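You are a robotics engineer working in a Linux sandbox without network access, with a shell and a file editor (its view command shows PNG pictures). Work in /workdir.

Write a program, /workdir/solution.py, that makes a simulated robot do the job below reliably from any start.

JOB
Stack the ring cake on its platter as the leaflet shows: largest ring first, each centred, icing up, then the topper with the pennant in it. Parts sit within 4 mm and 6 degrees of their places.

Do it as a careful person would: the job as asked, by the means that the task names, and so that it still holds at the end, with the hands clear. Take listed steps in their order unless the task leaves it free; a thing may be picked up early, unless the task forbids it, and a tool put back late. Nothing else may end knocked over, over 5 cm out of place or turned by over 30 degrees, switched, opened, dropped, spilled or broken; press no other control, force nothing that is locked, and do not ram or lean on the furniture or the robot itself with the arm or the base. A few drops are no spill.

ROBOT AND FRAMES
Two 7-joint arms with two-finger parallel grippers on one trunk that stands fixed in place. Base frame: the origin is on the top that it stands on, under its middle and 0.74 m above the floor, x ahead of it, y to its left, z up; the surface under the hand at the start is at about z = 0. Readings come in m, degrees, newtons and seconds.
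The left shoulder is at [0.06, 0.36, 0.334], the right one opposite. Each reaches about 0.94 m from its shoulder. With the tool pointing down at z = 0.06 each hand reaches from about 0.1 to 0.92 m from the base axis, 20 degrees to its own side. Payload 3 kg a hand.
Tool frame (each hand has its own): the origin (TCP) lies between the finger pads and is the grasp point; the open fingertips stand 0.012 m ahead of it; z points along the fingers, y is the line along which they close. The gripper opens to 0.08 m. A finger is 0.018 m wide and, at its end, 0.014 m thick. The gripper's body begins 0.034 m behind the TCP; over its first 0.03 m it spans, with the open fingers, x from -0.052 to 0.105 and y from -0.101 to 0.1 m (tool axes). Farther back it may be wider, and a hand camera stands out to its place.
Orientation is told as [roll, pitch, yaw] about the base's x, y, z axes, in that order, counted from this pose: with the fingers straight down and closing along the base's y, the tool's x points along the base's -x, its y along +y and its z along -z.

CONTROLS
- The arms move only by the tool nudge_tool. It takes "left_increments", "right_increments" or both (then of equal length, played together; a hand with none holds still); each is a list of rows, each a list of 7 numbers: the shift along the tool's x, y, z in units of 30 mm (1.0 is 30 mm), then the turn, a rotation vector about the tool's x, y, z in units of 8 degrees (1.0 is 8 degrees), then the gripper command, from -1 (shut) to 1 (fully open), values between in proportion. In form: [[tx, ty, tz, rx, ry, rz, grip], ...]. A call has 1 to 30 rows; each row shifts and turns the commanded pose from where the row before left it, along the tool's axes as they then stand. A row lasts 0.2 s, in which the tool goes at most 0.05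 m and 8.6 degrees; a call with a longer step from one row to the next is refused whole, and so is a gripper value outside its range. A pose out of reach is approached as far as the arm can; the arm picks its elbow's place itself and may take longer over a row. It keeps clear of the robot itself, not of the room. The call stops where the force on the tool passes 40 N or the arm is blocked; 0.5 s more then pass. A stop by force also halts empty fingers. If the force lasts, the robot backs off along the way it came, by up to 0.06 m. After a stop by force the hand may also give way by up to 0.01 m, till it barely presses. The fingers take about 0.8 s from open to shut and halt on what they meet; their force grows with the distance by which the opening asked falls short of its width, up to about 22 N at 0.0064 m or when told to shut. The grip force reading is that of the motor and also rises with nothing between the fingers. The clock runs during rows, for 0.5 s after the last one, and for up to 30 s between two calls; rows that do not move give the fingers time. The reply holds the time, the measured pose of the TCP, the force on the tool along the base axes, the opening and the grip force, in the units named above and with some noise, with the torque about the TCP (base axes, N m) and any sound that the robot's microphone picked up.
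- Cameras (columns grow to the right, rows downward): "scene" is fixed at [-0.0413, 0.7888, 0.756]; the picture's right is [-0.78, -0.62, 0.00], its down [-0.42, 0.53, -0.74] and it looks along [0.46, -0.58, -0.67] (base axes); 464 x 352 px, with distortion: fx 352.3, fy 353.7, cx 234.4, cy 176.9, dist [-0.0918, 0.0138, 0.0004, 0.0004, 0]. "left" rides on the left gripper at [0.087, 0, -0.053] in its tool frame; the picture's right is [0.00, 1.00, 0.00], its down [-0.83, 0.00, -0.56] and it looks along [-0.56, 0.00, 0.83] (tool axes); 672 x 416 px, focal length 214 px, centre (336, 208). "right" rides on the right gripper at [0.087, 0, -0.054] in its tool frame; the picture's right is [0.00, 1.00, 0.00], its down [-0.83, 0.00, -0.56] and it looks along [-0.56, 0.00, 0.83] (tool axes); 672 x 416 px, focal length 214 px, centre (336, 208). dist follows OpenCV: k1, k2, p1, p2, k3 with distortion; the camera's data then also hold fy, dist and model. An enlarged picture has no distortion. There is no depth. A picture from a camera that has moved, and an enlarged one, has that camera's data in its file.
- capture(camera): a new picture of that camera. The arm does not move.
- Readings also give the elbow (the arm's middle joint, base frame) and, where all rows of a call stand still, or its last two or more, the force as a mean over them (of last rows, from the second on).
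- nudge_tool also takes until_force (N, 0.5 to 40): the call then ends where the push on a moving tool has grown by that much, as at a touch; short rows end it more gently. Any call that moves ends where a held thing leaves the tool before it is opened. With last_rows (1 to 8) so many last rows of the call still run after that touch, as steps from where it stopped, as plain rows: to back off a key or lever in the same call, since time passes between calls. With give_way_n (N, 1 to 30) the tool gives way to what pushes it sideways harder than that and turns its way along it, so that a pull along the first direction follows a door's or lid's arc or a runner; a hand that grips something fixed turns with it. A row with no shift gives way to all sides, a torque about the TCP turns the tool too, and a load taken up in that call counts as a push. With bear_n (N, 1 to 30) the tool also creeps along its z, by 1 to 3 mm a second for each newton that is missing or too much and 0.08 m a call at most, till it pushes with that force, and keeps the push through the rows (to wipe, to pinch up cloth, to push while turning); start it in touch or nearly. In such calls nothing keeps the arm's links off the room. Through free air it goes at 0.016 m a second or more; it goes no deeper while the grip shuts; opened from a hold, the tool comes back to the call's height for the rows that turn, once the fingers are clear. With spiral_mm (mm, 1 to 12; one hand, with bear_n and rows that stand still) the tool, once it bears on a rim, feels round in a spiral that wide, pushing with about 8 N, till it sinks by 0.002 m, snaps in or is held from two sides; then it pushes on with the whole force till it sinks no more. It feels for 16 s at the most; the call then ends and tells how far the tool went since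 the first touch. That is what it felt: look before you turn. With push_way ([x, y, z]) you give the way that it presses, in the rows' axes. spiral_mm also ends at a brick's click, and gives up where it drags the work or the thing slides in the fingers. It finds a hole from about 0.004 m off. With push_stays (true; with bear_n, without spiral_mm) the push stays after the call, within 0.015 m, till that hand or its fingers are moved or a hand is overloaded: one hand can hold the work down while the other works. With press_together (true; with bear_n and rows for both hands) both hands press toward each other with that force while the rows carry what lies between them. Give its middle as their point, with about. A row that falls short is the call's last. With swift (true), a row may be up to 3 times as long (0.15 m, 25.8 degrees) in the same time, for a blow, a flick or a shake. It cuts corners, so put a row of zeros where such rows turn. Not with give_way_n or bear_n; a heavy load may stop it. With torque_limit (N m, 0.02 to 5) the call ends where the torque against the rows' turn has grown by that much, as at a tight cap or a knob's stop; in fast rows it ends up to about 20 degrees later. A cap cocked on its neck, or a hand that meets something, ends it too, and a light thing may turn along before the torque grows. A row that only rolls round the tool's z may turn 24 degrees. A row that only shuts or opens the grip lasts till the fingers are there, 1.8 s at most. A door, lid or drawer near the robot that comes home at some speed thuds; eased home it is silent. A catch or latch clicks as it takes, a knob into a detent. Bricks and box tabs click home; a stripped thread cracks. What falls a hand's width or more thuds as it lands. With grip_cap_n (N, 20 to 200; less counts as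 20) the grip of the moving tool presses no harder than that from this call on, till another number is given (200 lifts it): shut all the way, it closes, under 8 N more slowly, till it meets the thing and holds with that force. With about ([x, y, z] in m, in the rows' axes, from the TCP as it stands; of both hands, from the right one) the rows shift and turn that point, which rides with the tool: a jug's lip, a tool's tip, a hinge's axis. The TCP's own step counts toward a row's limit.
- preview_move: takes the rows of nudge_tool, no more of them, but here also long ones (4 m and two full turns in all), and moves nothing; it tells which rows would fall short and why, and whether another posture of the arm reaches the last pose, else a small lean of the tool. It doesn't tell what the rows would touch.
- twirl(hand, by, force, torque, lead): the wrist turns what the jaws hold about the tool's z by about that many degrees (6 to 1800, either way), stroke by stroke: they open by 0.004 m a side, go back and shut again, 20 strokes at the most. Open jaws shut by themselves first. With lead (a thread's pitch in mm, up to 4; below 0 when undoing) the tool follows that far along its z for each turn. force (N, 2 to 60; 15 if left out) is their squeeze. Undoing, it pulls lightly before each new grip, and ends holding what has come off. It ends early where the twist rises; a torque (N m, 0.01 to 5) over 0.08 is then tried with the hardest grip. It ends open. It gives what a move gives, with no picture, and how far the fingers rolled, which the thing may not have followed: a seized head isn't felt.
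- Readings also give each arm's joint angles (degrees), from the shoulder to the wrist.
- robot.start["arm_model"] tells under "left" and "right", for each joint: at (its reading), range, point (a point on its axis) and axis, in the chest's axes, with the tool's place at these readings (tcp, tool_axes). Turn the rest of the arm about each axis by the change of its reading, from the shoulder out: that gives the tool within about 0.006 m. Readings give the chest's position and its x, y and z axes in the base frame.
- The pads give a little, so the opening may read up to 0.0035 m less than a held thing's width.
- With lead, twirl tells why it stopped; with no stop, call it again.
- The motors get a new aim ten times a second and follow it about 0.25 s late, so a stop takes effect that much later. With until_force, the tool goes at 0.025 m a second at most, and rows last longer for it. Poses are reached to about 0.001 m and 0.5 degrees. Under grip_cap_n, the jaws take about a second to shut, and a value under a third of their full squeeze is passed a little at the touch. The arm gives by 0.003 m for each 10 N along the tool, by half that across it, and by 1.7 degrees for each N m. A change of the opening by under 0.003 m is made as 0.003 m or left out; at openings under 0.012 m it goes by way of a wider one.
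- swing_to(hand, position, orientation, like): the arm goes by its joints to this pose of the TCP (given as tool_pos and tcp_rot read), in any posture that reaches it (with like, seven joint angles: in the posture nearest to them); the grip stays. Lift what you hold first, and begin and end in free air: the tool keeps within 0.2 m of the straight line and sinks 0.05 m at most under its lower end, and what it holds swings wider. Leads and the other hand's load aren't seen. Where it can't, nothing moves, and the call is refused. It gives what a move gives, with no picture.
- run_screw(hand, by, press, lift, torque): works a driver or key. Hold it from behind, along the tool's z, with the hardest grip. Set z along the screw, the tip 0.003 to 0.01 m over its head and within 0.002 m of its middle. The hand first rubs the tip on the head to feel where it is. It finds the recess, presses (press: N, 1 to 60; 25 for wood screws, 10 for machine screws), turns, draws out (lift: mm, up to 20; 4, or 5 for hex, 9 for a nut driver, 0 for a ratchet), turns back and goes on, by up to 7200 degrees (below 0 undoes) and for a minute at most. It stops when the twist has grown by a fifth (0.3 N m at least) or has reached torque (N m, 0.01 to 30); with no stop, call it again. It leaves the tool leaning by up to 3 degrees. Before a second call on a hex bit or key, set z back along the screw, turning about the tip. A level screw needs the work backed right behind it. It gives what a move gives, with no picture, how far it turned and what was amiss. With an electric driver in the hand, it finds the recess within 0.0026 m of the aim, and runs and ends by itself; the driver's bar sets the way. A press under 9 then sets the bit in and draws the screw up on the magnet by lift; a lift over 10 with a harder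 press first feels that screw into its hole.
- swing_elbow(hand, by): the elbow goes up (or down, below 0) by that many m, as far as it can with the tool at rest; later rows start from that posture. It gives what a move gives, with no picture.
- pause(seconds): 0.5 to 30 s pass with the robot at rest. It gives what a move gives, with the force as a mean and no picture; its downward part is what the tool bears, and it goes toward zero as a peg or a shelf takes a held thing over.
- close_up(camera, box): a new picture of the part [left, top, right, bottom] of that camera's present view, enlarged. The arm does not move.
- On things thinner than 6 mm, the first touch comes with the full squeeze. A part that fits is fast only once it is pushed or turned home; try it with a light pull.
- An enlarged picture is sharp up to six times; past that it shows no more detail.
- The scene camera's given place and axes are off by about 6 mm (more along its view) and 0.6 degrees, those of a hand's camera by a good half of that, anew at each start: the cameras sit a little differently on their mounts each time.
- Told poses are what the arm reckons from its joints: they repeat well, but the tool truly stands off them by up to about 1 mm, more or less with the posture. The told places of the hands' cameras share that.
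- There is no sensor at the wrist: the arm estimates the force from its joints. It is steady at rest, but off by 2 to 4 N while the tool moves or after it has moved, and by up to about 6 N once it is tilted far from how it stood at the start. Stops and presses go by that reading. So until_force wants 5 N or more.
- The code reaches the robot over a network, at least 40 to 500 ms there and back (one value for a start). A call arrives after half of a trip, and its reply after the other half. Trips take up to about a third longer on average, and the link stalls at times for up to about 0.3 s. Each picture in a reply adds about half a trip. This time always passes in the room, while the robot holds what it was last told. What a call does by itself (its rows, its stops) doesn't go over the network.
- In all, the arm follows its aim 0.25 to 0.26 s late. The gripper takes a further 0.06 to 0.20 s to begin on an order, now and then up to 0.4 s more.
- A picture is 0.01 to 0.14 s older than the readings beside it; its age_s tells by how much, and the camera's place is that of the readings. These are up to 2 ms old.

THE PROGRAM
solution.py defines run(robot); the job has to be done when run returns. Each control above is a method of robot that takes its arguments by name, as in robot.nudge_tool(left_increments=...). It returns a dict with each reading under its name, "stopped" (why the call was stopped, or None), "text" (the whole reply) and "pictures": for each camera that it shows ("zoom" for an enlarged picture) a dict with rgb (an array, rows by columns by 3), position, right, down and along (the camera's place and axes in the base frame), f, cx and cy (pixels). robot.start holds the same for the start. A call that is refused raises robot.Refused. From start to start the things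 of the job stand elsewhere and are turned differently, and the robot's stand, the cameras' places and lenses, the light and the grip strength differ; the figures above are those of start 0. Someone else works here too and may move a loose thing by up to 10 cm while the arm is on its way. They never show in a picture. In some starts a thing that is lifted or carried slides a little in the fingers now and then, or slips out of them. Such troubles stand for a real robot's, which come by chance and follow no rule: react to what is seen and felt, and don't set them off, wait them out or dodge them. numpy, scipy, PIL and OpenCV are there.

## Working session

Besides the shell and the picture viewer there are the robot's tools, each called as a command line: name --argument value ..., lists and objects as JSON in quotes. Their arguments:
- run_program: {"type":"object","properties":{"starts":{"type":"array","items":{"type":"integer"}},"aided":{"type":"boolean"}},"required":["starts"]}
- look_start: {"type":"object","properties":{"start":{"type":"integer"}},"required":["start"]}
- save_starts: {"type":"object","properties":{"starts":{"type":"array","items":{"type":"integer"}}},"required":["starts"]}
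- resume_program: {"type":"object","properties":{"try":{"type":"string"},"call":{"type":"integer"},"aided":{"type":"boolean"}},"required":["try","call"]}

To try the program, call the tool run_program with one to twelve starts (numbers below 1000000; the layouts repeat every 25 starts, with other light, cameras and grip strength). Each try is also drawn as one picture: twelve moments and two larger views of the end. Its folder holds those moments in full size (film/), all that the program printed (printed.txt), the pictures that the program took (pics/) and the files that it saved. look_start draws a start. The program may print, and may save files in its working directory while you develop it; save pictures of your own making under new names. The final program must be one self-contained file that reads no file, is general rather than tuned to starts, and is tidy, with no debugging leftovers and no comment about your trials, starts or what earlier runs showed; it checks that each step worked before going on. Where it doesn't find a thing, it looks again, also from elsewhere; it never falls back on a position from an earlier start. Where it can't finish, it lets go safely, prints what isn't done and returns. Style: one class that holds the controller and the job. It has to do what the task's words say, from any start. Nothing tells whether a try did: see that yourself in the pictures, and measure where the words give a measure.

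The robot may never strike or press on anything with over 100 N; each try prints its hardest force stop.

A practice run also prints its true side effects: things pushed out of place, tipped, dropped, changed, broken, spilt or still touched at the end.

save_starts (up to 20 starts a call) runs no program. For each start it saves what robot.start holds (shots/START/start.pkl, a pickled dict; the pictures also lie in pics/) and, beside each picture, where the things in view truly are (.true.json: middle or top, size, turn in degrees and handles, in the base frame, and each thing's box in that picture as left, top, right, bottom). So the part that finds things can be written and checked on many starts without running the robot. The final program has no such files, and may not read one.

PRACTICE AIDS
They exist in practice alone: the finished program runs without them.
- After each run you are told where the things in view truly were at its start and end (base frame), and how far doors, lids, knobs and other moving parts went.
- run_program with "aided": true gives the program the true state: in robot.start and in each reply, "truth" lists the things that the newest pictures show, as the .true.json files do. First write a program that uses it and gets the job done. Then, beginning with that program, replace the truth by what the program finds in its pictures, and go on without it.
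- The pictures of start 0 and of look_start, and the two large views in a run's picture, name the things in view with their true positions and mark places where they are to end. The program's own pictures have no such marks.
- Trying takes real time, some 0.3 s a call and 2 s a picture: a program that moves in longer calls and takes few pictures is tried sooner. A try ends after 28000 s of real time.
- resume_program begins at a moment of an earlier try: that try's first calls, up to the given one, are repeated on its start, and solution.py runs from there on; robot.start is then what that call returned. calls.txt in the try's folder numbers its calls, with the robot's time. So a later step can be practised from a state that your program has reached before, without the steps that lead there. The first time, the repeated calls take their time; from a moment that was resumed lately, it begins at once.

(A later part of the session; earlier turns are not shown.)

View /workdir/m0.png

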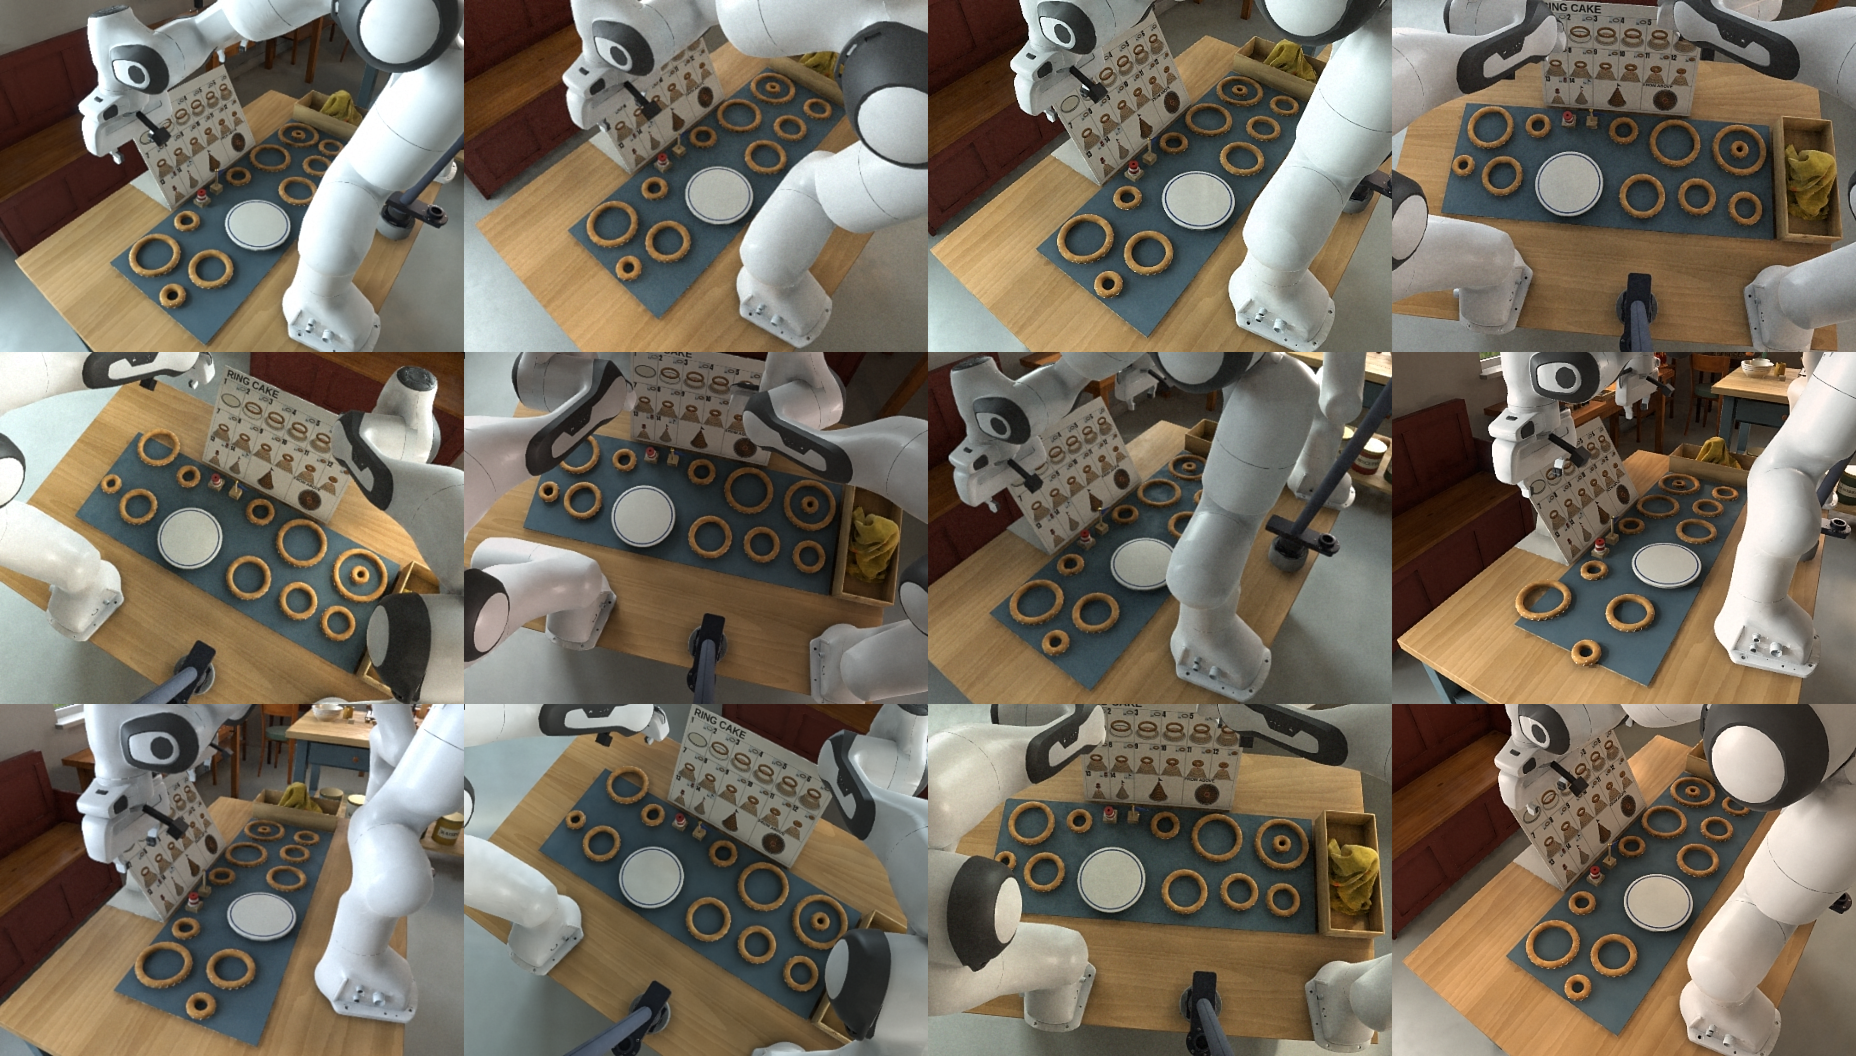

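```bash
cd /workdir; cat > lay.py <<'E'
import json,pickle,glob
import numpy as np
for s in range(25):
    T={}
    for c in ['scene','left','right']:
        for t in json.load(open(f'shots/{s}/pics/000_{c}.true.json'))['things']:
            if 'size' not in t: print('   ??',t); continue
            T[(t['name'],tuple(t['size']),tuple(t['centre']))]=t
    st=pickle.load(open(f'shots/{s}/start.pkl','rb'))
    print('==',s,st['left_tool_pos'],st['right_tool_pos'],st['pictures']['scene']['position'], [ (round(p['f']),p['cx'],p['cy'],p['rgb'].shape[:2], 'dist' in p) for p in st['pictures'].values()])
    r=[t for t in T.values() if t['name']=='almond cake ring']
    print('  rings',len(r),' '.join(f"{t['size'][0]*1000:.0f}/{t['size'][2]*1000:.0f}:({t['centre'][0]*1000:.0f},{t['centre'][1]*1000:.0f},{t['centre'][2]*1000:.0f}){'T%d'%t['tilt'] if t['tilt'] else ''}" for t in sorted(r,key=lambda t:-t['size'][0])))
    print('  ',' '.join(f"{t['name'].split()[-1]}{t['centre']}y{t['yaw']:.0f}t{t['tilt']}" for t in sorted(T.values(),key=lambda t:t['name']) if t['name']!='almond cake ring'))
E
python3 lay.py
```

```text
== 0 [0.501, 0.4476, 0.3049] [0.6116, -0.0249, 0.3366] [-0.0413  0.7888  0.756 ] [(352, 234.4, 176.9, (352, 464), True), (214, 336.0, 208.0, (416, 672), False), (214, 336.0, 208.0, (416, 672), False)]
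  rings 11 150/13:(440,-205,12) 140/13:(445,-25,12) 130/13:(450,495,12) 120/13:(285,55,12) 110/13:(310,435,12) 100/13:(295,-90,12) 90/13:(306,-211,12) 80/13:(470,120,12) 70/13:(465,360,12) 60/13:(330,548,12) 50/13:(440,-205,12)
   pennant[0.485, 0.19, 0.046]y-90t2 platter[0.3, 0.25, 0.015]y-90t0 board[0.36, 0.145, 0.013]y-90t0 leaflet[0.63, 0.145, 0.133]y-90t0 topper[0.485, 0.275, 0.029]y-90t0
== 1 [0.4609, 0.3865, 0.3147] [0.6556, -0.0509, 0.3045] [-0.0161  0.6998  0.8562] [(371, 234.4, 176.9, (352, 464), True), (214, 336.0, 208.0, (416, 672), False), (214, 336.0, 208.0, (416, 672), False)]
  rings 11 150/13:(440,-205,12) 140/13:(445,-25,12) 130/13:(450,495,12) 120/13:(285,55,12) 110/13:(310,435,12) 100/13:(295,-90,12) 90/13:(274,-222,12) 80/13:(470,120,12) 70/13:(446,347,12) 60/13:(330,548,12) 50/13:(440,-205,12)
   pennant[0.485, 0.19, 0.046]y-90t2 platter[0.3, 0.25, 0.015]y-90t0 board[0.36, 0.145, 0.013]y-90t0 leaflet[0.63, 0.145, 0.133]y-90t0 topper[0.485, 0.275, 0.029]y-90t0
== 2 [0.5561, 0.3782, 0.2799] [0.6148, -0.017, 0.3349] [0.008  0.7684 0.8038] [(391, 234.4, 176.9, (352, 464), True), (214, 336.0, 208.0, (416, 672), False), (214, 336.0, 208.0, (416, 672), False)]
  rings 11 150/13:(440,-205,12) 140/13:(445,-25,12) 130/13:(450,495,12) 120/13:(285,55,12) 110/13:(310,435,12) 100/13:(295,-90,12) 90/13:(290,-225,12) 80/13:(470,120,12) 70/13:(448,346,12) 60/13:(330,548,12) 50/13:(440,-205,12)
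   pennant[0.485, 0.19, 0.046]y-90t2 platter[0.3, 0.25, 0.015]y-90t0 board[0.36, 0.145, 0.013]y-90t0 leaflet[0.63, 0.145, 0.133]y-90t0 topper[0.485, 0.275, 0.029]y-90t0
== 3 [0.4966, 0.2958, 0.3014] [0.5525, -0.0907, 0.3317] [-0.0329  0.0383  1.076 ] [(416, 234.4, 176.9, (352, 464), True), (214, 336.0, 208.0, (416, 672), False), (214, 336.0, 208.0, (416, 672), False)]
  rings 11 150/13:(440,-255,12) 140/13:(445,-75,12) 130/13:(450,445,12) 120/13:(285,5,12) 110/13:(310,385,12) 100/13:(295,-140,12) 90/13:(273,-269,12) 80/13:(470,70,12) 70/13:(465,310,12) 60/13:(330,498,12) 50/13:(440,-255,12)
   pennant[0.485, 0.14, 0.046]y-90t2 platter[0.3, 0.2, 0.015]y-90t0 board[0.36, 0.095, 0.013]y-90t0 leaflet[0.63, 0.095, 0.133]y-90t0 topper[0.485, 0.225, 0.029]y-90t0
== 4 [0.5447, 0.3534, 0.3372] [0.5991, -0.1328, 0.2698] [ 0.0194 -0.1067  1.0975] [(416, 234.4, 176.9, (352, 464), True), (214, 336.0, 208.0, (416, 672), False), (214, 336.0, 208.0, (416, 672), False)]
  rings 11 150/13:(440,-255,12) 140/13:(445,-75,12) 130/13:(506,445,12) 120/13:(285,5,12) 110/13:(310,385,12) 100/13:(295,-140,12) 90/13:(293,-257,12) 80/13:(470,70,12) 70/13:(465,310,12) 60/13:(330,498,12) 50/13:(440,-255,12)
   pennant[0.485, 0.14, 0.046]y-90t2 platter[0.3, 0.2, 0.015]y-90t0 board[0.36, 0.095, 0.013]y-90t0 leaflet[0.63, 0.095, 0.133]y-90t0 topper[0.485, 0.225, 0.029]y-90t0
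== 5 [0.4378, 0.3583, 0.3258] [0.5143, -0.0301, 0.2721] [0.0181 0.0393 1.0924] [(400, 234.4, 176.9, (352, 464), True), (214, 336.0, 208.0, (416, 672), False), (214, 336.0, 208.0, (416, 672), False)]
  rings 11 150/13:(440,-205,12) 140/13:(445,-25,12) 130/13:(450,495,12) 120/13:(285,55,12) 110/13:(310,435,12) 100/13:(295,-90,12) 90/13:(290,-225,12) 80/13:(470,120,12) 70/13:(457,351,12) 60/13:(314,541,12) 50/13:(440,-205,12)
   pennant[0.485, 0.19, 0.046]y-90t2 platter[0.3, 0.25, 0.015]y-90t0 board[0.36, 0.145, 0.013]y-90t0 leaflet[0.63, 0.145, 0.133]y-90t0 topper[0.485, 0.275, 0.029]y-90t0
   ?? {'name': 'yellow t-shirt', 'centre': [0.356, -0.375, 0.045], 'corners': [[0.459, -0.315, 0.02], [0.276, -0.328, 0.01], [0.264, -0.438, 0.017], [0.447, -0.4, 0.009]], 'top_z': 0.143, 'own_corners': [[0.354, -0.438, 0.007], [0.351, -0.386, 0.006], [0.452, -0.319, 0.006], [0.273, -0.424, 0.006]], 'lies_open': 0.16, 'neck': [0.38, -0.322, 0.021]}
   ?? {'name': 'yellow t-shirt', 'centre': [0.356, -0.375, 0.045], 'corners': [[0.459, -0.315, 0.02], [0.276, -0.328, 0.01], [0.264, -0.438, 0.017], [0.447, -0.4, 0.009]], 'top_z': 0.143, 'own_corners': [[0.354, -0.438, 0.007], [0.351, -0.386, 0.006], [0.452, -0.319, 0.006], [0.273, -0.424, 0.006]], 'lies_open': 0.16, 'neck': [0.38, -0.322, 0.021]}
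   ?? {'name': 'yellow t-shirt', 'centre': [0.356, -0.375, 0.045], 'corners': [[0.459, -0.315, 0.02], [0.276, -0.328, 0.01], [0.264, -0.438, 0.017], [0.447, -0.4, 0.009]], 'top_z': 0.143, 'own_corners': [[0.354, -0.438, 0.007], [0.351, -0.386, 0.006], [0.452, -0.319, 0.006], [0.273, -0.424, 0.006]], 'lies_open': 0.16, 'neck': [0.38, -0.322, 0.021], 'box': [17, 0, 119, 59]}
== 6 [0.5174, 0.4289, 0.2701] [0.553, -0.0892, 0.2757] [-0.1093  0.7724  0.7682] [(384, 234.4, 176.9, (352, 464), True), (214, 336.0, 208.0, (416, 672), False), (214, 336.0, 208.0, (416, 672), False)]
  rings 10 150/13:(440,-205,12) 140/13:(445,-25,12) 130/13:(450,495,12) 120/13:(285,55,12) 110/13:(310,435,12) 100/13:(295,-90,12) 80/13:(470,120,12) 70/13:(465,360,12) 60/13:(330,548,12) 50/13:(440,-205,12)
   pennant[0.485, 0.19, 0.046]y-90t2 platter[0.3, 0.25, 0.015]y-90t0 board[0.36, 0.145, 0.013]y-90t0 leaflet[0.635, 0.153, 0.133]y-90t0 topper[0.485, 0.275, 0.029]y-90t0
== 7 [0.488, 0.4616, 0.3143] [0.5213, -0.0184, 0.3205] [0.0312 0.9731 0.6448] [(380, 234.4, 176.9, (352, 464), True), (214, 336.0, 208.0, (416, 672), False), (214, 336.0, 208.0, (416, 672), False)]
  rings 11 150/13:(440,-205,12) 140/13:(445,-25,12) 130/13:(511,494,12) 120/13:(285,55,12) 110/13:(310,435,12) 100/13:(295,-90,12) 90/13:(271,-213,12) 80/13:(470,120,12) 70/13:(460,348,12) 60/13:(338,576,12) 50/13:(440,-205,12)
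   pennant[0.485, 0.19, 0.046]y-90t2 platter[0.3, 0.25, 0.015]y-90t0 board[0.36, 0.145, 0.013]y-90t0 leaflet[0.63, 0.145, 0.133]y-90t0 topper[0.485, 0.275, 0.029]y-90t0
== 8 [0.4842, 0.465, 0.2969] [0.615, -0.0488, 0.2632] [0.1091 0.9168 0.6545] [(352, 234.4, 176.9, (352, 464), True), (214, 336.0, 208.0, (416, 672), False), (214, 336.0, 208.0, (416, 672), False)]
  rings 11 150/13:(440,-205,12) 140/13:(445,-25,12) 130/13:(458,482,12) 120/13:(285,55,12) 110/13:(310,435,12) 100/13:(295,-90,12) 90/13:(281,-210,12) 80/13:(470,120,12) 70/13:(465,360,12) 60/13:(330,548,12) 50/13:(440,-205,12)
   pennant[0.485, 0.19, 0.046]y-90t2 platter[0.3, 0.25, 0.015]y-90t0 board[0.36, 0.145, 0.013]y-90t0 leaflet[0.63, 0.145, 0.133]y-90t0 topper[0.485, 0.275, 0.029]y-90t0
== 9 [0.526, 0.3741, 0.2801] [0.6499, -0.1552, 0.2874] [ 0.0658 -0.1125  1.0654] [(402, 234.4, 176.9, (352, 464), True), (214, 336.0, 208.0, (416, 672), False), (214, 336.0, 208.0, (416, 672), False)]
  rings 11 150/13:(440,-255,12) 140/13:(445,-75,12) 130/13:(510,436,12) 120/13:(285,5,12) 110/13:(310,385,12) 100/13:(295,-140,12) 90/13:(290,-275,12) 80/13:(470,70,12) 70/13:(465,310,12) 60/13:(330,498,12) 50/13:(440,-255,12)
   pennant[0.485, 0.14, 0.046]y-90t2 platter[0.3, 0.2, 0.015]y-90t0 board[0.36, 0.095, 0.013]y-90t0 leaflet[0.63, 0.095, 0.133]y-90t0 topper[0.485, 0.225, 0.029]y-90t0
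== 10 [0.5165, 0.3538, 0.2844] [0.591, -0.0339, 0.3084] [-0.0075  0.0946  1.0656] [(413, 234.4, 176.9, (352, 464), True), (214, 336.0, 208.0, (416, 672), False), (214, 336.0, 208.0, (416, 672), False)]
  rings 11 150/13:(440,-205,12) 140/13:(445,-25,12) 130/13:(450,495,12) 120/13:(285,55,12) 110/13:(310,435,12) 100/13:(295,-90,12) 90/13:(281,-207,12) 80/13:(470,120,12) 70/13:(465,360,12) 60/13:(330,548,12) 50/13:(440,-205,12)
   pennant[0.485, 0.19, 0.046]y-90t2 platter[0.3, 0.25, 0.015]y-90t0 board[0.36, 0.145, 0.013]y-90t0 leaflet[0.63, 0.145, 0.133]y-90t0 topper[0.485, 0.275, 0.029]y-90t0
== 11 [0.5505, 0.2822, 0.3077] [0.5531, -0.0839, 0.3318] [0.0451 0.7215 0.8499] [(387, 234.4, 176.9, (352, 464), True), (214, 336.0, 208.0, (416, 672), False), (214, 336.0, 208.0, (416, 672), False)]
  rings 11 150/13:(440,-255,12) 140/13:(445,-75,12) 130/13:(450,445,12) 120/13:(285,5,12) 110/13:(310,385,12) 100/13:(295,-140,12) 90/13:(290,-275,12) 80/13:(470,70,12) 70/13:(465,310,12) 60/13:(330,498,12) 50/13:(440,-255,12)
   pennant[0.485, 0.14, 0.046]y-90t2 platter[0.3, 0.2, 0.015]y-90t0 board[0.36, 0.095, 0.013]y-90t0 leaflet[0.63, 0.095, 0.133]y-90t0 topper[0.485, 0.225, 0.029]y-90t0
== 12 [0.5404, 0.4051, 0.2924] [0.5572, -0.0523, 0.2643] [-0.0632  0.8221  0.7418] [(357, 234.4, 176.9, (352, 464), True), (214, 336.0, 208.0, (416, 672), False), (214, 336.0, 208.0, (416, 672), False)]
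  rings 11 150/13:(440,-205,12) 140/13:(445,-25,12) 130/13:(450,495,12) 120/13:(285,55,12) 110/13:(310,435,12) 100/13:(295,-90,12) 90/13:(290,-225,12) 80/13:(470,120,12) 70/13:(465,360,12) 60/13:(311,574,12) 50/13:(440,-205,12)
   pennant[0.485, 0.19, 0.046]y-90t2 platter[0.3, 0.25, 0.015]y-90t0 board[0.36, 0.145, 0.013]y-90t0 leaflet[0.63, 0.145, 0.133]y-90t0 topper[0.485, 0.275, 0.029]y-90t0
== 13 [0.5213, 0.4243, 0.2686] [0.6266, -0.0555, 0.3048] [0.0915 0.8664 0.7744] [(330, 234.4, 176.9, (352, 464), True), (214, 336.0, 208.0, (416, 672), False), (214, 336.0, 208.0, (416, 672), False)]
  rings 11 150/13:(440,-205,12) 140/13:(445,-25,12) 130/13:(450,495,12) 120/13:(285,55,12) 110/13:(310,435,12) 100/13:(295,-90,12) 90/13:(290,-225,12) 80/13:(470,120,12) 70/13:(465,360,12) 60/13:(324,582,12) 50/13:(440,-205,12)
   pennant[0.485, 0.19, 0.046]y-90t2 platter[0.3, 0.25, 0.015]y-90t0 board[0.36, 0.145, 0.013]y-90t0 leaflet[0.63, 0.145, 0.133]y-90t0 topper[0.485, 0.275, 0.029]y-90t0
   ?? {'name': 'yellow t-shirt', 'centre': [0.356, -0.375, 0.045], 'corners': [[0.459, -0.315, 0.02], [0.276, -0.328, 0.01], [0.264, -0.438, 0.017], [0.447, -0.4, 0.009]], 'top_z': 0.143, 'own_corners': [[0.354, -0.438, 0.007], [0.351, -0.386, 0.006], [0.452, -0.319, 0.006], [0.273, -0.424, 0.006]], 'lies_open': 0.16, 'neck': [0.38, -0.322, 0.021], 'box': [354, 82, 398, 121]}
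   ?? {'name': 'yellow t-shirt', 'centre': [0.356, -0.375, 0.045], 'corners': [[0.459, -0.315, 0.02], [0.276, -0.328, 0.01], [0.264, -0.438, 0.017], [0.447, -0.4, 0.009]], 'top_z': 0.143, 'own_corners': [[0.354, -0.438, 0.007], [0.351, -0.386, 0.006], [0.452, -0.319, 0.006], [0.273, -0.424, 0.006]], 'lies_open': 0.16, 'neck': [0.38, -0.322, 0.021]}
   ?? {'name': 'yellow t-shirt', 'centre': [0.356, -0.375, 0.045], 'corners': [[0.459, -0.315, 0.02], [0.276, -0.328, 0.01], [0.264, -0.438, 0.017], [0.447, -0.4, 0.009]], 'top_z': 0.143, 'own_corners': [[0.354, -0.438, 0.007], [0.351, -0.386, 0.006], [0.452, -0.319, 0.006], [0.273, -0.424, 0.006]], 'lies_open': 0.16, 'neck': [0.38, -0.322, 0.021], 'box': [0, 0, 135, 95]}
== 14 [0.4819, 0.4176, 0.3486] [0.5129, -0.1073, 0.2566] [-0.1081  0.7699  0.7992] [(382, 234.4, 176.9, (352, 464), True), (214, 336.0, 208.0, (416, 672), False), (214, 336.0, 208.0, (416, 672), False)]
  rings 11 150/13:(440,-205,12) 140/13:(445,-25,12) 130/13:(483,487,12) 120/13:(285,55,12) 110/13:(310,435,12) 100/13:(295,-90,12) 90/13:(290,-225,12) 80/13:(470,120,12) 70/13:(465,360,12) 60/13:(330,548,12) 50/13:(440,-205,12)
   pennant[0.485, 0.19, 0.046]y-90t2 leaflet[0.634, 0.15, 0.133]y-90t0 topper[0.485, 0.275, 0.029]y-90t0 trug[0.36, -0.377, 0.035]y-90t0
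== 15 [0.4958, 0.2988, 0.2655] [0.5629, -0.1399, 0.3044] [-0.0696  1.1116  0.9061] [(435, 234.4, 176.9, (352, 464), True), (214, 336.0, 208.0, (416, 672), False), (214, 336.0, 208.0, (416, 672), False)]
  rings 11 150/13:(440,-255,12) 140/13:(445,-75,12) 130/13:(450,445,12) 120/13:(285,5,12) 110/13:(310,385,12) 100/13:(295,-140,12) 90/13:(284,-264,12) 80/13:(470,70,12) 70/13:(465,310,12) 60/13:(331,525,12) 50/13:(440,-255,12)
   pennant[0.485, 0.14, 0.046]y-90t2 platter[0.3, 0.2, 0.015]y-90t0 board[0.36, 0.095, 0.013]y-90t0 leaflet[0.63, 0.095, 0.133]y-90t0 topper[0.485, 0.225, 0.029]y-90t0
   ?? {'name': 'yellow t-shirt', 'centre': [0.356, -0.425, 0.045], 'corners': [[0.459, -0.365, 0.02], [0.276, -0.378, 0.01], [0.264, -0.488, 0.017], [0.447, -0.45, 0.009]], 'top_z': 0.143, 'own_corners': [[0.354, -0.488, 0.007], [0.351, -0.436, 0.006], [0.452, -0.369, 0.006], [0.273, -0.474, 0.006]], 'lies_open': 0.16, 'neck': [0.38, -0.372, 0.021], 'box': [277, 78, 323, 110]}
   ?? {'name': 'yellow t-shirt', 'centre': [0.356, -0.425, 0.045], 'corners': [[0.459, -0.365, 0.02], [0.276, -0.378, 0.01], [0.264, -0.488, 0.017], [0.447, -0.45, 0.009]], 'top_z': 0.143, 'own_corners': [[0.354, -0.488, 0.007], [0.351, -0.436, 0.006], [0.452, -0.369, 0.006], [0.273, -0.474, 0.006]], 'lies_open': 0.16, 'neck': [0.38, -0.372, 0.021]}
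   ?? {'name': 'yellow t-shirt', 'centre': [0.356, -0.425, 0.045], 'corners': [[0.459, -0.365, 0.02], [0.276, -0.378, 0.01], [0.264, -0.488, 0.017], [0.447, -0.45, 0.009]], 'top_z': 0.143, 'own_corners': [[0.354, -0.488, 0.007], [0.351, -0.436, 0.006], [0.452, -0.369, 0.006], [0.273, -0.474, 0.006]], 'lies_open': 0.16, 'neck': [0.38, -0.372, 0.021], 'box': [0, 0, 162, 88]}
== 16 [0.5604, 0.4122, 0.2475] [0.5226, -0.1499, 0.3161] [0.1069 0.8913 0.6572] [(364, 234.4, 176.9, (352, 464), True), (214, 336.0, 208.0, (416, 672), False), (214, 336.0, 208.0, (416, 672), False)]
  rings 11 150/13:(440,-255,12) 140/13:(445,-75,12) 130/13:(450,445,12) 120/13:(285,5,12) 110/13:(310,385,12) 100/13:(295,-140,12) 90/13:(290,-275,12) 80/13:(470,70,12) 70/13:(449,314,12) 60/13:(330,498,12) 50/13:(440,-255,12)
   pennant[0.485, 0.14, 0.046]y-90t2 platter[0.3, 0.2, 0.015]y-90t0 leaflet[0.63, 0.095, 0.133]y-90t0 topper[0.485, 0.225, 0.029]y-90t0
== 17 [0.5076, 0.3466, 0.3299] [0.649, -0.121, 0.2537] [-0.0072  0.8399  0.6507] [(373, 234.4, 176.9, (352, 464), True), (214, 336.0, 208.0, (416, 672), False), (214, 336.0, 208.0, (416, 672), False)]
  rings 11 150/13:(440,-255,12) 140/13:(445,-75,12) 130/13:(450,445,12) 120/13:(285,5,12) 110/13:(310,385,12) 100/13:(295,-140,12) 90/13:(273,-285,12) 80/13:(470,70,12) 70/13:(465,310,12) 60/13:(330,498,12) 50/13:(440,-255,12)
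   pennant[0.485, 0.14, 0.046]y-90t2 platter[0.3, 0.2, 0.015]y-90t0 board[0.36, 0.095, 0.013]y-90t0 leaflet[0.63, 0.095, 0.133]y-90t0 topper[0.485, 0.225, 0.029]y-90t0
== 18 [0.4547, 0.3898, 0.3331] [0.6744, -0.08, 0.2972] [-0.0161  0.7214  0.8316] [(378, 234.4, 176.9, (352, 464), True), (214, 336.0, 208.0, (416, 672), False), (214, 336.0, 208.0, (416, 672), False)]
  rings 11 150/13:(440,-205,12) 140/13:(445,-25,12) 130/13:(450,495,12) 120/13:(285,55,12) 110/13:(310,435,12) 100/13:(295,-90,12) 90/13:(290,-225,12) 80/13:(470,120,12) 70/13:(465,360,12) 60/13:(330,548,12) 50/13:(440,-205,12)
   pennant[0.485, 0.19, 0.046]y-90t2 platter[0.3, 0.25, 0.015]y-90t0 board[0.36, 0.145, 0.013]y-90t0 leaflet[0.63, 0.145, 0.133]y-90t0 topper[0.485, 0.275, 0.029]y-90t0
== 19 [0.5775, 0.388, 0.2527] [0.5709, -0.0724, 0.335] [-0.0052  0.7273  0.8562] [(387, 234.4, 176.9, (352, 464), True), (214, 336.0, 208.0, (416, 672), False), (214, 336.0, 208.0, (416, 672), False)]
  rings 11 150/13:(440,-205,12) 140/13:(445,-25,12) 130/13:(450,495,12) 120/13:(285,55,12) 110/13:(310,435,12) 100/13:(295,-90,12) 90/13:(290,-225,12) 80/13:(470,120,12) 70/13:(465,360,12) 60/13:(330,548,12) 50/13:(440,-205,12)
   pennant[0.485, 0.19, 0.046]y-90t2 platter[0.3, 0.25, 0.015]y-90t0 board[0.36, 0.145, 0.013]y-90t0 leaflet[0.63, 0.145, 0.133]y-90t0 topper[0.485, 0.275, 0.029]y-90t0
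== 20 [0.4766, 0.4734, 0.3312] [0.5177, -0.0816, 0.3195] [0.0176 0.9166 0.676 ] [(373, 234.4, 176.9, (352, 464), True), (214, 336.0, 208.0, (416, 672), False), (214, 336.0, 208.0, (416, 672), False)]
  rings 11 150/13:(440,-205,12) 140/13:(445,-25,12) 130/13:(450,495,12) 120/13:(285,55,12) 110/13:(310,435,12) 100/13:(295,-90,12) 90/13:(290,-225,12) 80/13:(470,120,12) 70/13:(465,360,12) 60/13:(330,548,12) 50/13:(440,-205,12)
   pennant[0.485, 0.19, 0.046]y-90t2 platter[0.3, 0.25, 0.015]y-90t0 board[0.36, 0.145, 0.013]y-90t0 leaflet[0.63, 0.145, 0.133]y-90t0 topper[0.485, 0.275, 0.029]y-90t0
   ?? {'name': 'yellow t-shirt', 'centre': [0.356, -0.375, 0.045], 'corners': [[0.459, -0.315, 0.02], [0.276, -0.328, 0.01], [0.264, -0.438, 0.017], [0.447, -0.4, 0.009]], 'top_z': 0.143, 'own_corners': [[0.354, -0.438, 0.007], [0.351, -0.386, 0.006], [0.452, -0.319, 0.006], [0.273, -0.424, 0.006]], 'lies_open': 0.16, 'neck': [0.38, -0.322, 0.021], 'box': [286, 81, 331, 115]}
   ?? {'name': 'yellow t-shirt', 'centre': [0.356, -0.375, 0.045], 'corners': [[0.459, -0.315, 0.02], [0.276, -0.328, 0.01], [0.264, -0.438, 0.017], [0.447, -0.4, 0.009]], 'top_z': 0.143, 'own_corners': [[0.354, -0.438, 0.007], [0.351, -0.386, 0.006], [0.452, -0.319, 0.006], [0.273, -0.424, 0.006]], 'lies_open': 0.16, 'neck': [0.38, -0.322, 0.021]}
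   ?? {'name': 'yellow t-shirt', 'centre': [0.356, -0.375, 0.045], 'corners': [[0.459, -0.315, 0.02], [0.276, -0.328, 0.01], [0.264, -0.438, 0.017], [0.447, -0.4, 0.009]], 'top_z': 0.143, 'own_corners': [[0.354, -0.438, 0.007], [0.351, -0.386, 0.006], [0.452, -0.319, 0.006], [0.273, -0.424, 0.006]], 'lies_open': 0.16, 'neck': [0.38, -0.322, 0.021]}
== 21 [0.5182, 0.4364, 0.3097] [0.6629, -0.1273, 0.2615] [0.0559 0.8708 0.7029] [(350, 234.4, 176.9, (352, 464), True), (214, 336.0, 208.0, (416, 672), False), (214, 336.0, 208.0, (416, 672), False)]
  rings 11 150/13:(440,-205,12) 140/13:(445,-25,12) 130/13:(450,495,12) 120/13:(285,55,12) 110/13:(310,435,12) 100/13:(295,-90,12) 90/13:(290,-225,12) 80/13:(470,120,12) 70/13:(465,360,12) 60/13:(330,548,12) 50/13:(440,-205,12)
   pennant[0.485, 0.19, 0.046]y-90t2 platter[0.3, 0.25, 0.015]y-90t0 leaflet[0.63, 0.145, 0.133]y-90t0 topper[0.485, 0.275, 0.029]y-90t0
== 22 [0.4687, 0.4089, 0.2895] [0.6762, -0.0498, 0.3223] [-0.1086  0.7815  0.7023] [(382, 234.4, 176.9, (352, 464), True), (214, 336.0, 208.0, (416, 672), False), (214, 336.0, 208.0, (416, 672), False)]
  rings 10 150/13:(440,-205,12) 140/13:(445,-25,12) 130/13:(450,495,12) 120/13:(285,55,12) 110/13:(310,435,12) 100/13:(295,-90,12) 80/13:(470,120,12) 70/13:(465,360,12) 60/13:(330,548,12) 50/13:(440,-205,12)
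   pennant[0.485, 0.19, 0.046]y-90t2 platter[0.3, 0.25, 0.015]y-90t0 board[0.36, 0.145, 0.013]y-90t0 leaflet[0.63, 0.145, 0.133]y-90t0 topper[0.485, 0.275, 0.029]y-90t0
   ?? {'name': 'yellow t-shirt', 'centre': [0.356, -0.375, 0.045], 'corners': [[0.459, -0.315, 0.02], [0.276, -0.328, 0.01], [0.264, -0.438, 0.017], [0.447, -0.4, 0.009]], 'top_z': 0.143, 'own_corners': [[0.354, -0.438, 0.007], [0.351, -0.386, 0.006], [0.452, -0.319, 0.006], [0.273, -0.424, 0.006]], 'lies_open': 0.16, 'neck': [0.38, -0.322, 0.021], 'box': [254, 69, 300, 102]}
   ?? {'name': 'yellow t-shirt', 'centre': [0.356, -0.375, 0.045], 'corners': [[0.459, -0.315, 0.02], [0.276, -0.328, 0.01], [0.264, -0.438, 0.017], [0.447, -0.4, 0.009]], 'top_z': 0.143, 'own_corners': [[0.354, -0.438, 0.007], [0.351, -0.386, 0.006], [0.452, -0.319, 0.006], [0.273, -0.424, 0.006]], 'lies_open': 0.16, 'neck': [0.38, -0.322, 0.021]}
   ?? {'name': 'yellow t-shirt', 'centre': [0.356, -0.375, 0.045], 'corners': [[0.459, -0.315, 0.02], [0.276, -0.328, 0.01], [0.264, -0.438, 0.017], [0.447, -0.4, 0.009]], 'top_z': 0.143, 'own_corners': [[0.354, -0.438, 0.007], [0.351, -0.386, 0.006], [0.452, -0.319, 0.006], [0.273, -0.424, 0.006]], 'lies_open': 0.16, 'neck': [0.38, -0.322, 0.021], 'box': [0, 0, 142, 112]}
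== 23 [0.4135, 0.3946, 0.357] [0.5034, -0.1043, 0.2616] [0.0583 0.8935 0.7294] [(359, 234.4, 176.9, (352, 464), True), (214, 336.0, 208.0, (416, 672), False), (214, 336.0, 208.0, (416, 672), False)]
  rings 11 150/13:(440,-205,12) 140/13:(445,-25,12) 130/13:(450,495,12) 120/13:(285,55,12) 110/13:(310,435,12) 100/13:(295,-90,12) 90/13:(290,-225,12) 80/13:(470,120,12) 70/13:(465,360,12) 60/13:(330,548,12) 50/13:(440,-205,12)
   pennant[0.485, 0.19, 0.046]y-90t2 board[0.36, 0.145, 0.013]y-90t0 leaflet[0.63, 0.145, 0.133]y-90t0 topper[0.485, 0.275, 0.029]y-90t0
   ?? {'name': 'yellow t-shirt', 'centre': [0.356, -0.375, 0.045], 'corners': [[0.459, -0.315, 0.02], [0.276, -0.328, 0.01], [0.264, -0.438, 0.017], [0.447, -0.4, 0.009]], 'top_z': 0.143, 'own_corners': [[0.354, -0.438, 0.007], [0.351, -0.386, 0.006], [0.452, -0.319, 0.006], [0.273, -0.424, 0.006]], 'lies_open': 0.16, 'neck': [0.38, -0.322, 0.021], 'box': [290, 77, 336, 110]}
   ?? {'name': 'yellow t-shirt', 'centre': [0.356, -0.375, 0.045], 'corners': [[0.459, -0.315, 0.02], [0.276, -0.328, 0.01], [0.264, -0.438, 0.017], [0.447, -0.4, 0.009]], 'top_z': 0.143, 'own_corners': [[0.354, -0.438, 0.007], [0.351, -0.386, 0.006], [0.452, -0.319, 0.006], [0.273, -0.424, 0.006]], 'lies_open': 0.16, 'neck': [0.38, -0.322, 0.021]}
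   ?? {'name': 'yellow t-shirt', 'centre': [0.356, -0.375, 0.045], 'corners': [[0.459, -0.315, 0.02], [0.276, -0.328, 0.01], [0.264, -0.438, 0.017], [0.447, -0.4, 0.009]], 'top_z': 0.143, 'own_corners': [[0.354, -0.438, 0.007], [0.351, -0.386, 0.006], [0.452, -0.319, 0.006], [0.273, -0.424, 0.006]], 'lies_open': 0.16, 'neck': [0.38, -0.322, 0.021], 'box': [42, 0, 116, 40]}
== 24 [0.5154, 0.3747, 0.3448] [0.5667, -0.1035, 0.2656] [0.0761 0.9259 0.6652] [(364, 234.4, 176.9, (352, 464), True), (214, 336.0, 208.0, (416, 672), False), (214, 336.0, 208.0, (416, 672), False)]
  rings 11 150/13:(440,-205,12) 140/13:(445,-25,12) 130/13:(450,495,12) 120/13:(285,55,12) 110/13:(310,435,12) 100/13:(295,-90,12) 90/13:(290,-225,12) 80/13:(470,120,12) 70/13:(465,360,12) 60/13:(330,548,12) 50/13:(440,-205,12)
   pennant[0.485, 0.19, 0.046]y-90t2 platter[0.3, 0.25, 0.015]y-90t0 leaflet[0.63, 0.145, 0.133]y-90t0 topper[0.485, 0.275, 0.029]y-90t0
```

```bash
cd /workdir; cat > solution.py <<'E'
import numpy as np, pickle
from scipy.spatial.transform import Rotation as Rot
R0=np.diag([-1.,1,-1])
def rot(r=0,p=0,y=0): return Rot.from_euler('xyz',[r,p,y],degrees=True).as_matrix()@R0
class C:
    def __init__(s,robot):
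        s.robot=robot; s.last=robot.start; s.grip={'left':1.,'right':1.}; s.n=0
    def pose(s,h): return np.array(s.last[h+'_tool_pos']),rot(*s.last[h+'_tcp_rot'])
    def move(s,h,p,R=None,step=0.04,**kw):
        p0,Ra=s.pose(h); p=np.array(p,float)
        if R is None: R=Ra
        rv=Rot.from_matrix(Ra.T@R).as_rotvec()
        n=int(max(1,np.ceil(np.linalg.norm(p-p0)/step),np.ceil(np.degrees(np.linalg.norm(rv))/8)))
        rows=[]
        for i in range(n):
            Ri=Ra@Rot.from_rotvec(rv*i/n).as_matrix()
            rows.append([*(Ri.T@(p-p0)/n/0.03),*(np.degrees(rv)/n/8),s.grip[h]])
        s.last=s.robot.nudge_tool(**{h+'_increments':[[float(v) for v in r] for r in rows]},**kw)
        print('move',h,p,'->',s.last[h+'_tool_pos'],s.last[h+'_tcp_rot'],s.last['stopped'],list(s.last.get('pictures',{})),s.last['time'])
def run(robot):
    c=C(robot)
    print([a for a in dir(robot) if not a.startswith('_')])
    c.move('right',[0.40,-0.15,0.30],rot())
    print(c.last['text'])
    print({k:type(v) for k,v in c.last.items()})
    c.move('left',[0.36,0.17,0.26],rot(0,-25,0))
    r=robot.capture(camera='left'); print(r['text']); print(list(r))
    r=robot.close_up(camera='left',box=[170,60,500,300]); print(r['text']); print({k:(v if k!='rgb' else v.shape) for k,v in r['pictures']['zoom'].items()})
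    c.move('left',[0.39,0.23,0.08],rot(0,0,0))
    r=robot.capture(camera='left')
    r=robot.close_up(camera='left',box=[236,150,436,300])
    c.move('left',[0.44,0.23,0.14],rot(0,0,0))
    r=robot.capture(camera='left')
    r=robot.close_up(camera='left',box=[236,100,436,250])
    c.move('left',[0.36,0.25,0.25],rot(0,25,0))
    r=robot.capture(camera='left')
    c.move('right',[0.40,-0.15,0.15],rot(0,15,0))
    r=robot.capture(camera='right')
    r=robot.close_up(camera='right',box=[186,100,486,300])
    r=robot.capture(camera='scene')
E
```

```text
(no output)
```

run_program --starts '[0]' --aided true

```text
start 0: the program ran to its end; ended at 12 s after 16 calls; force stops 0; side effects: none; picture: runs/003_start0/film.png
truly, at the start (base frame, m): almond cake ring middle [0.44, -0.205, 0.012], turned -90.0 degrees; almond cake ring middle [0.445, -0.025, 0.012], turned -90.0 degrees; almond cake ring middle [0.45, 0.495, 0.012], turned -90.0 degrees; almond cake ring middle [0.285, 0.055, 0.012], turned -90.0 degrees; almond cake ring middle [0.31, 0.435, 0.012], turned -90.0 degrees; almond cake ring middle [0.295, -0.09, 0.012], turned -90.0 degrees; almond cake ring middle [0.306, -0.211, 0.012], turned 1.0 degrees; almond cake ring middle [0.47, 0.12, 0.012], turned -90.0 degrees; almond cake ring middle [0.465, 0.36, 0.012], turned -90.0 degrees; almond cake ring middle [0.33, 0.548, 0.012], turned -90.0 degrees; almond cake ring middle [0.44, -0.205, 0.012], turned -90.0 degrees; striped cake topper middle [0.485, 0.275, 0.029], turned -90.0 degrees; cake pennant middle [0.485, 0.19, 0.046], turned -90.0 degrees; ring cake leaflet middle [0.63, 0.145, 0.133], turned -90.0 degrees; cake platter middle [0.3, 0.25, 0.015], turned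 -90.0 degrees; pastry board middle [0.36, 0.145, 0.013], turned -90.0 degrees
truly, at the end (base frame, m): almond cake ring middle [0.44, -0.205, 0.012], turned -90.0 degrees; almond cake ring middle [0.445, -0.025, 0.012], turned -90.0 degrees; almond cake ring middle [0.45, 0.495, 0.012], turned -90.0 degrees; almond cake ring middle [0.285, 0.055, 0.012], turned -90.0 degrees; almond cake ring middle [0.31, 0.435, 0.012], turned -90.0 degrees; almond cake ring middle [0.295, -0.09, 0.012], turned -90.0 degrees; almond cake ring middle [0.306, -0.211, 0.012], turned 1.0 degrees; almond cake ring middle [0.47, 0.12, 0.012], turned -90.0 degrees; almond cake ring middle [0.465, 0.36, 0.012], turned -90.0 degrees; almond cake ring middle [0.33, 0.548, 0.012], turned -90.0 degrees; almond cake ring middle [0.44, -0.205, 0.012], turned -90.0 degrees; striped cake topper middle [0.485, 0.275, 0.029], turned -90.0 degrees; cake pennant middle [0.485, 0.19, 0.046], turned -90.0 degrees; cake platter middle [0.3, 0.25, 0.015], turned -90.0 degrees; yellow t-shirt middle [0.356, -0.375, 0.045], its own corners (two of the hem, then the upper outer ends) [[0.354, -0.438, 0.007], [0.351, -0.386, 0.006], [0.452, -0.319, 0.006], [0.273, -0.424, 0.006]], the middle of its top edge [0.38, -0.322, 0.021], 16% lying open; washing trug middle [0.36, -0.377, 0.035], turned -90.0 degrees
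['Refused', 'start']
move right [ 0.4  -0.15  0.3 ] -> [0.3994, -0.1502, 0.2988] [-0.1, -0.2, 0.1] None [] 2.0
time: 2.0
left_tool_pos: [0.501, 0.4476, 0.3049]
left_tcp_rot: [0.0, 0.0, 0.0]
left_wrist_force: [-0.2, -0.4, 0.2]
left_torque: [0.01, -0.08, 0.03]
left_gripper_width: 0.08
left_gripper_force: 0.1
left_joint angles: [-11.5, -15.0, 0.3, 139.3, 0.1, 55.7, -11.3]
left_elbow: [0.058, 0.3588, 0.661]
right_tool_pos: [0.3994, -0.1502, 0.2988]
right_tcp_rot: [-0.1, -0.2, 0.1]
right_wrist_force: [1.8, 1.7, -0.7]
right_torque: [-0.17, 0.13, 0.11]
right_gripper_width: 0.08
right_gripper_force: 0.2
right_joint angles: [26.0, -24.0, 5.6, 148.5, 2.5, 55.2, 29.7]
right_elbow: [0.009, -0.3759, 0.6559]
right joints allow a turn about the tool's z of: [130.0, -290.0]
chest position: [-0.0002, 0.0001, 0.3341]
chest axes: [[1.0, 0.0, 0.0], [0.0, 1.0, 0.0], [0.0, 0.0, 1.0]]
{'stopped': <class 'NoneType'>, 'text': <class 'str'>, 'time': <class 'float'>, 'left_tool_pos': <class 'list'>, 'left_tcp_rot': <class 'list'>, 'left_wrist_force': <class 'list'>, 'left_torque': <class 'list'>, 'left_gripper_width': <class 'float'>, 'left_gripper_force': <class 'float'>, 'left_joint angles': <class 'list'>, 'left_elbow': <class 'list'>, 'right_tool_pos': <class 'list'>, 'right_tcp_rot': <class 'list'>, 'right_wrist_force': <class 'list'>, 'right_torque': <class 'list'>, 'right_gripper_width': <class 'float'>, 'right_gripper_force': <class 'float'>, 'right_joint angles': <class 'list'>, 'right_elbow': <class 'list'>, "right joints allow a turn about the tool's z of": <class 'list'>, 'chest position': <class 'list'>, 'chest axes': <class 'list'>, 'truth': <class 'list'>, 'pictures': <class 'dict'>}
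move left [0.36 0.17 0.26] -> [0.3594, 0.1704, 0.2599] [0.2, -24.7, -0.1] None [] 4.4
taken
['stopped', 'text', 'taken', 'truth', 'pictures']
1.73 times; it has an f, cx and cy of its own
{'position': array([0.2579, 0.1703, 0.271 ]), 'right': array([0.0031, 1.    , 0.002 ]), 'down': array([ 0.5178, -0.0034,  0.8555]), 'along': array([ 0.8555, -0.0017, -0.5178]), 'f': 371.1, 'cx': 337.7, 'cy': 256.5, 'age_s': 0.107, 'rgb': (416, 672, 3)}
move left [0.39 0.23 0.08] -> [0.3915, 0.229, 0.0799] [-0.2, -0.3, 0.1] None [] 6.5
move left [0.44 0.23 0.14] -> [0.44, 0.2299, 0.1402] [0.1, 0.0, 0.1] None [] 7.9
move left [0.36 0.25 0.25] -> [0.3599, 0.2503, 0.2501] [-0.4, 24.8, -0.4] None [] 9.6
move right [ 0.4  -0.15  0.15] -> [0.3991, -0.1497, 0.1499] [0.1, 14.9, 0.1] None [] 11.2
```

```bash
cd /workdir; ls runs/003_start0 runs/003_start0/*/; cat runs/003_start0/calls.txt | cut -c1-200
```

```text
runs/003_start0:
calls.txt
film
film.png
pics
printed.txt
solution.py

runs/003_start0/film/:
00_0s.png
01_0s.png
02_6s.png
03_6s.png
04_6s.png
05_12s.png
06_12s.png
07_12s.png
08_12s.png
09_12s.png
10_12s.png
11_12s.png

runs/003_start0/pics/:
000_left.json
000_left.png
000_right.json
000_right.png
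000_scene.json
000_scene.png
003_left.json
003_left.png
004_zoom.json
004_zoom.png
007_left.json
007_left.png
008_zoom.json
008_zoom.png
010_left.json
010_left.png
011_zoom.json
011_zoom.png
013_left.json
013_left.png
015_right.json
015_right.png
016_zoom.json
016_zoom.png
018_scene.json
018_scene.png
1 2.0 s nudge_tool
2 4.4 s nudge_tool
3 4.5 s capture
4 4.7 s close_up
5 6.5 s nudge_tool
6 6.6 s capture
7 6.8 s close_up
8 7.9 s nudge_tool
9 8.0 s capture
10 8.2 s close_up
11 9.6 s nudge_tool
12 9.7 s capture
13 11.2 s nudge_tool
14 11.3 s capture
15 11.5 s close_up
16 11.7 s capture
```

```bash
cd /workdir; cat > mont.py <<'E'
import sys
from PIL import Image
# usage: mont.py out cols scale [r] files...
out,cols,sc=sys.argv[1],int(sys.argv[2]),float(sys.argv[3]); fs=sys.argv[4:]
rot=False
if fs[0]=='r': rot=True; fs=fs[1:]
ims=[Image.open(f).convert('RGB') for f in fs]
ims=[i.resize((int(i.width*sc),int(i.height*sc)),Image.LANCZOS) for i in ims]
if rot: ims=[i.rotate(180) for i in ims]
w=max(i.width for i in ims);h=max(i.height for i in ims)
W=Image.new('RGB',(w*cols,h*((len(ims)+cols-1)//cols)))
for k,i in enumerate(ims): W.paste(i,(w*(k%cols),h*(k//cols)))
W.save(out)
E
p=runs/003_start0/pics; python3 mont.py m0.png 2 1.3 r $p/003_left.png $p/007_left.png $p/008_zoom.png $p/010_left.png $p/011_zoom.png $p/013_left.png; python3 mont.py m1.png 2 1.3 r $p/004_zoom.png $p/015_right.png $p/016_zoom.png
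```

```text
(no output)
```

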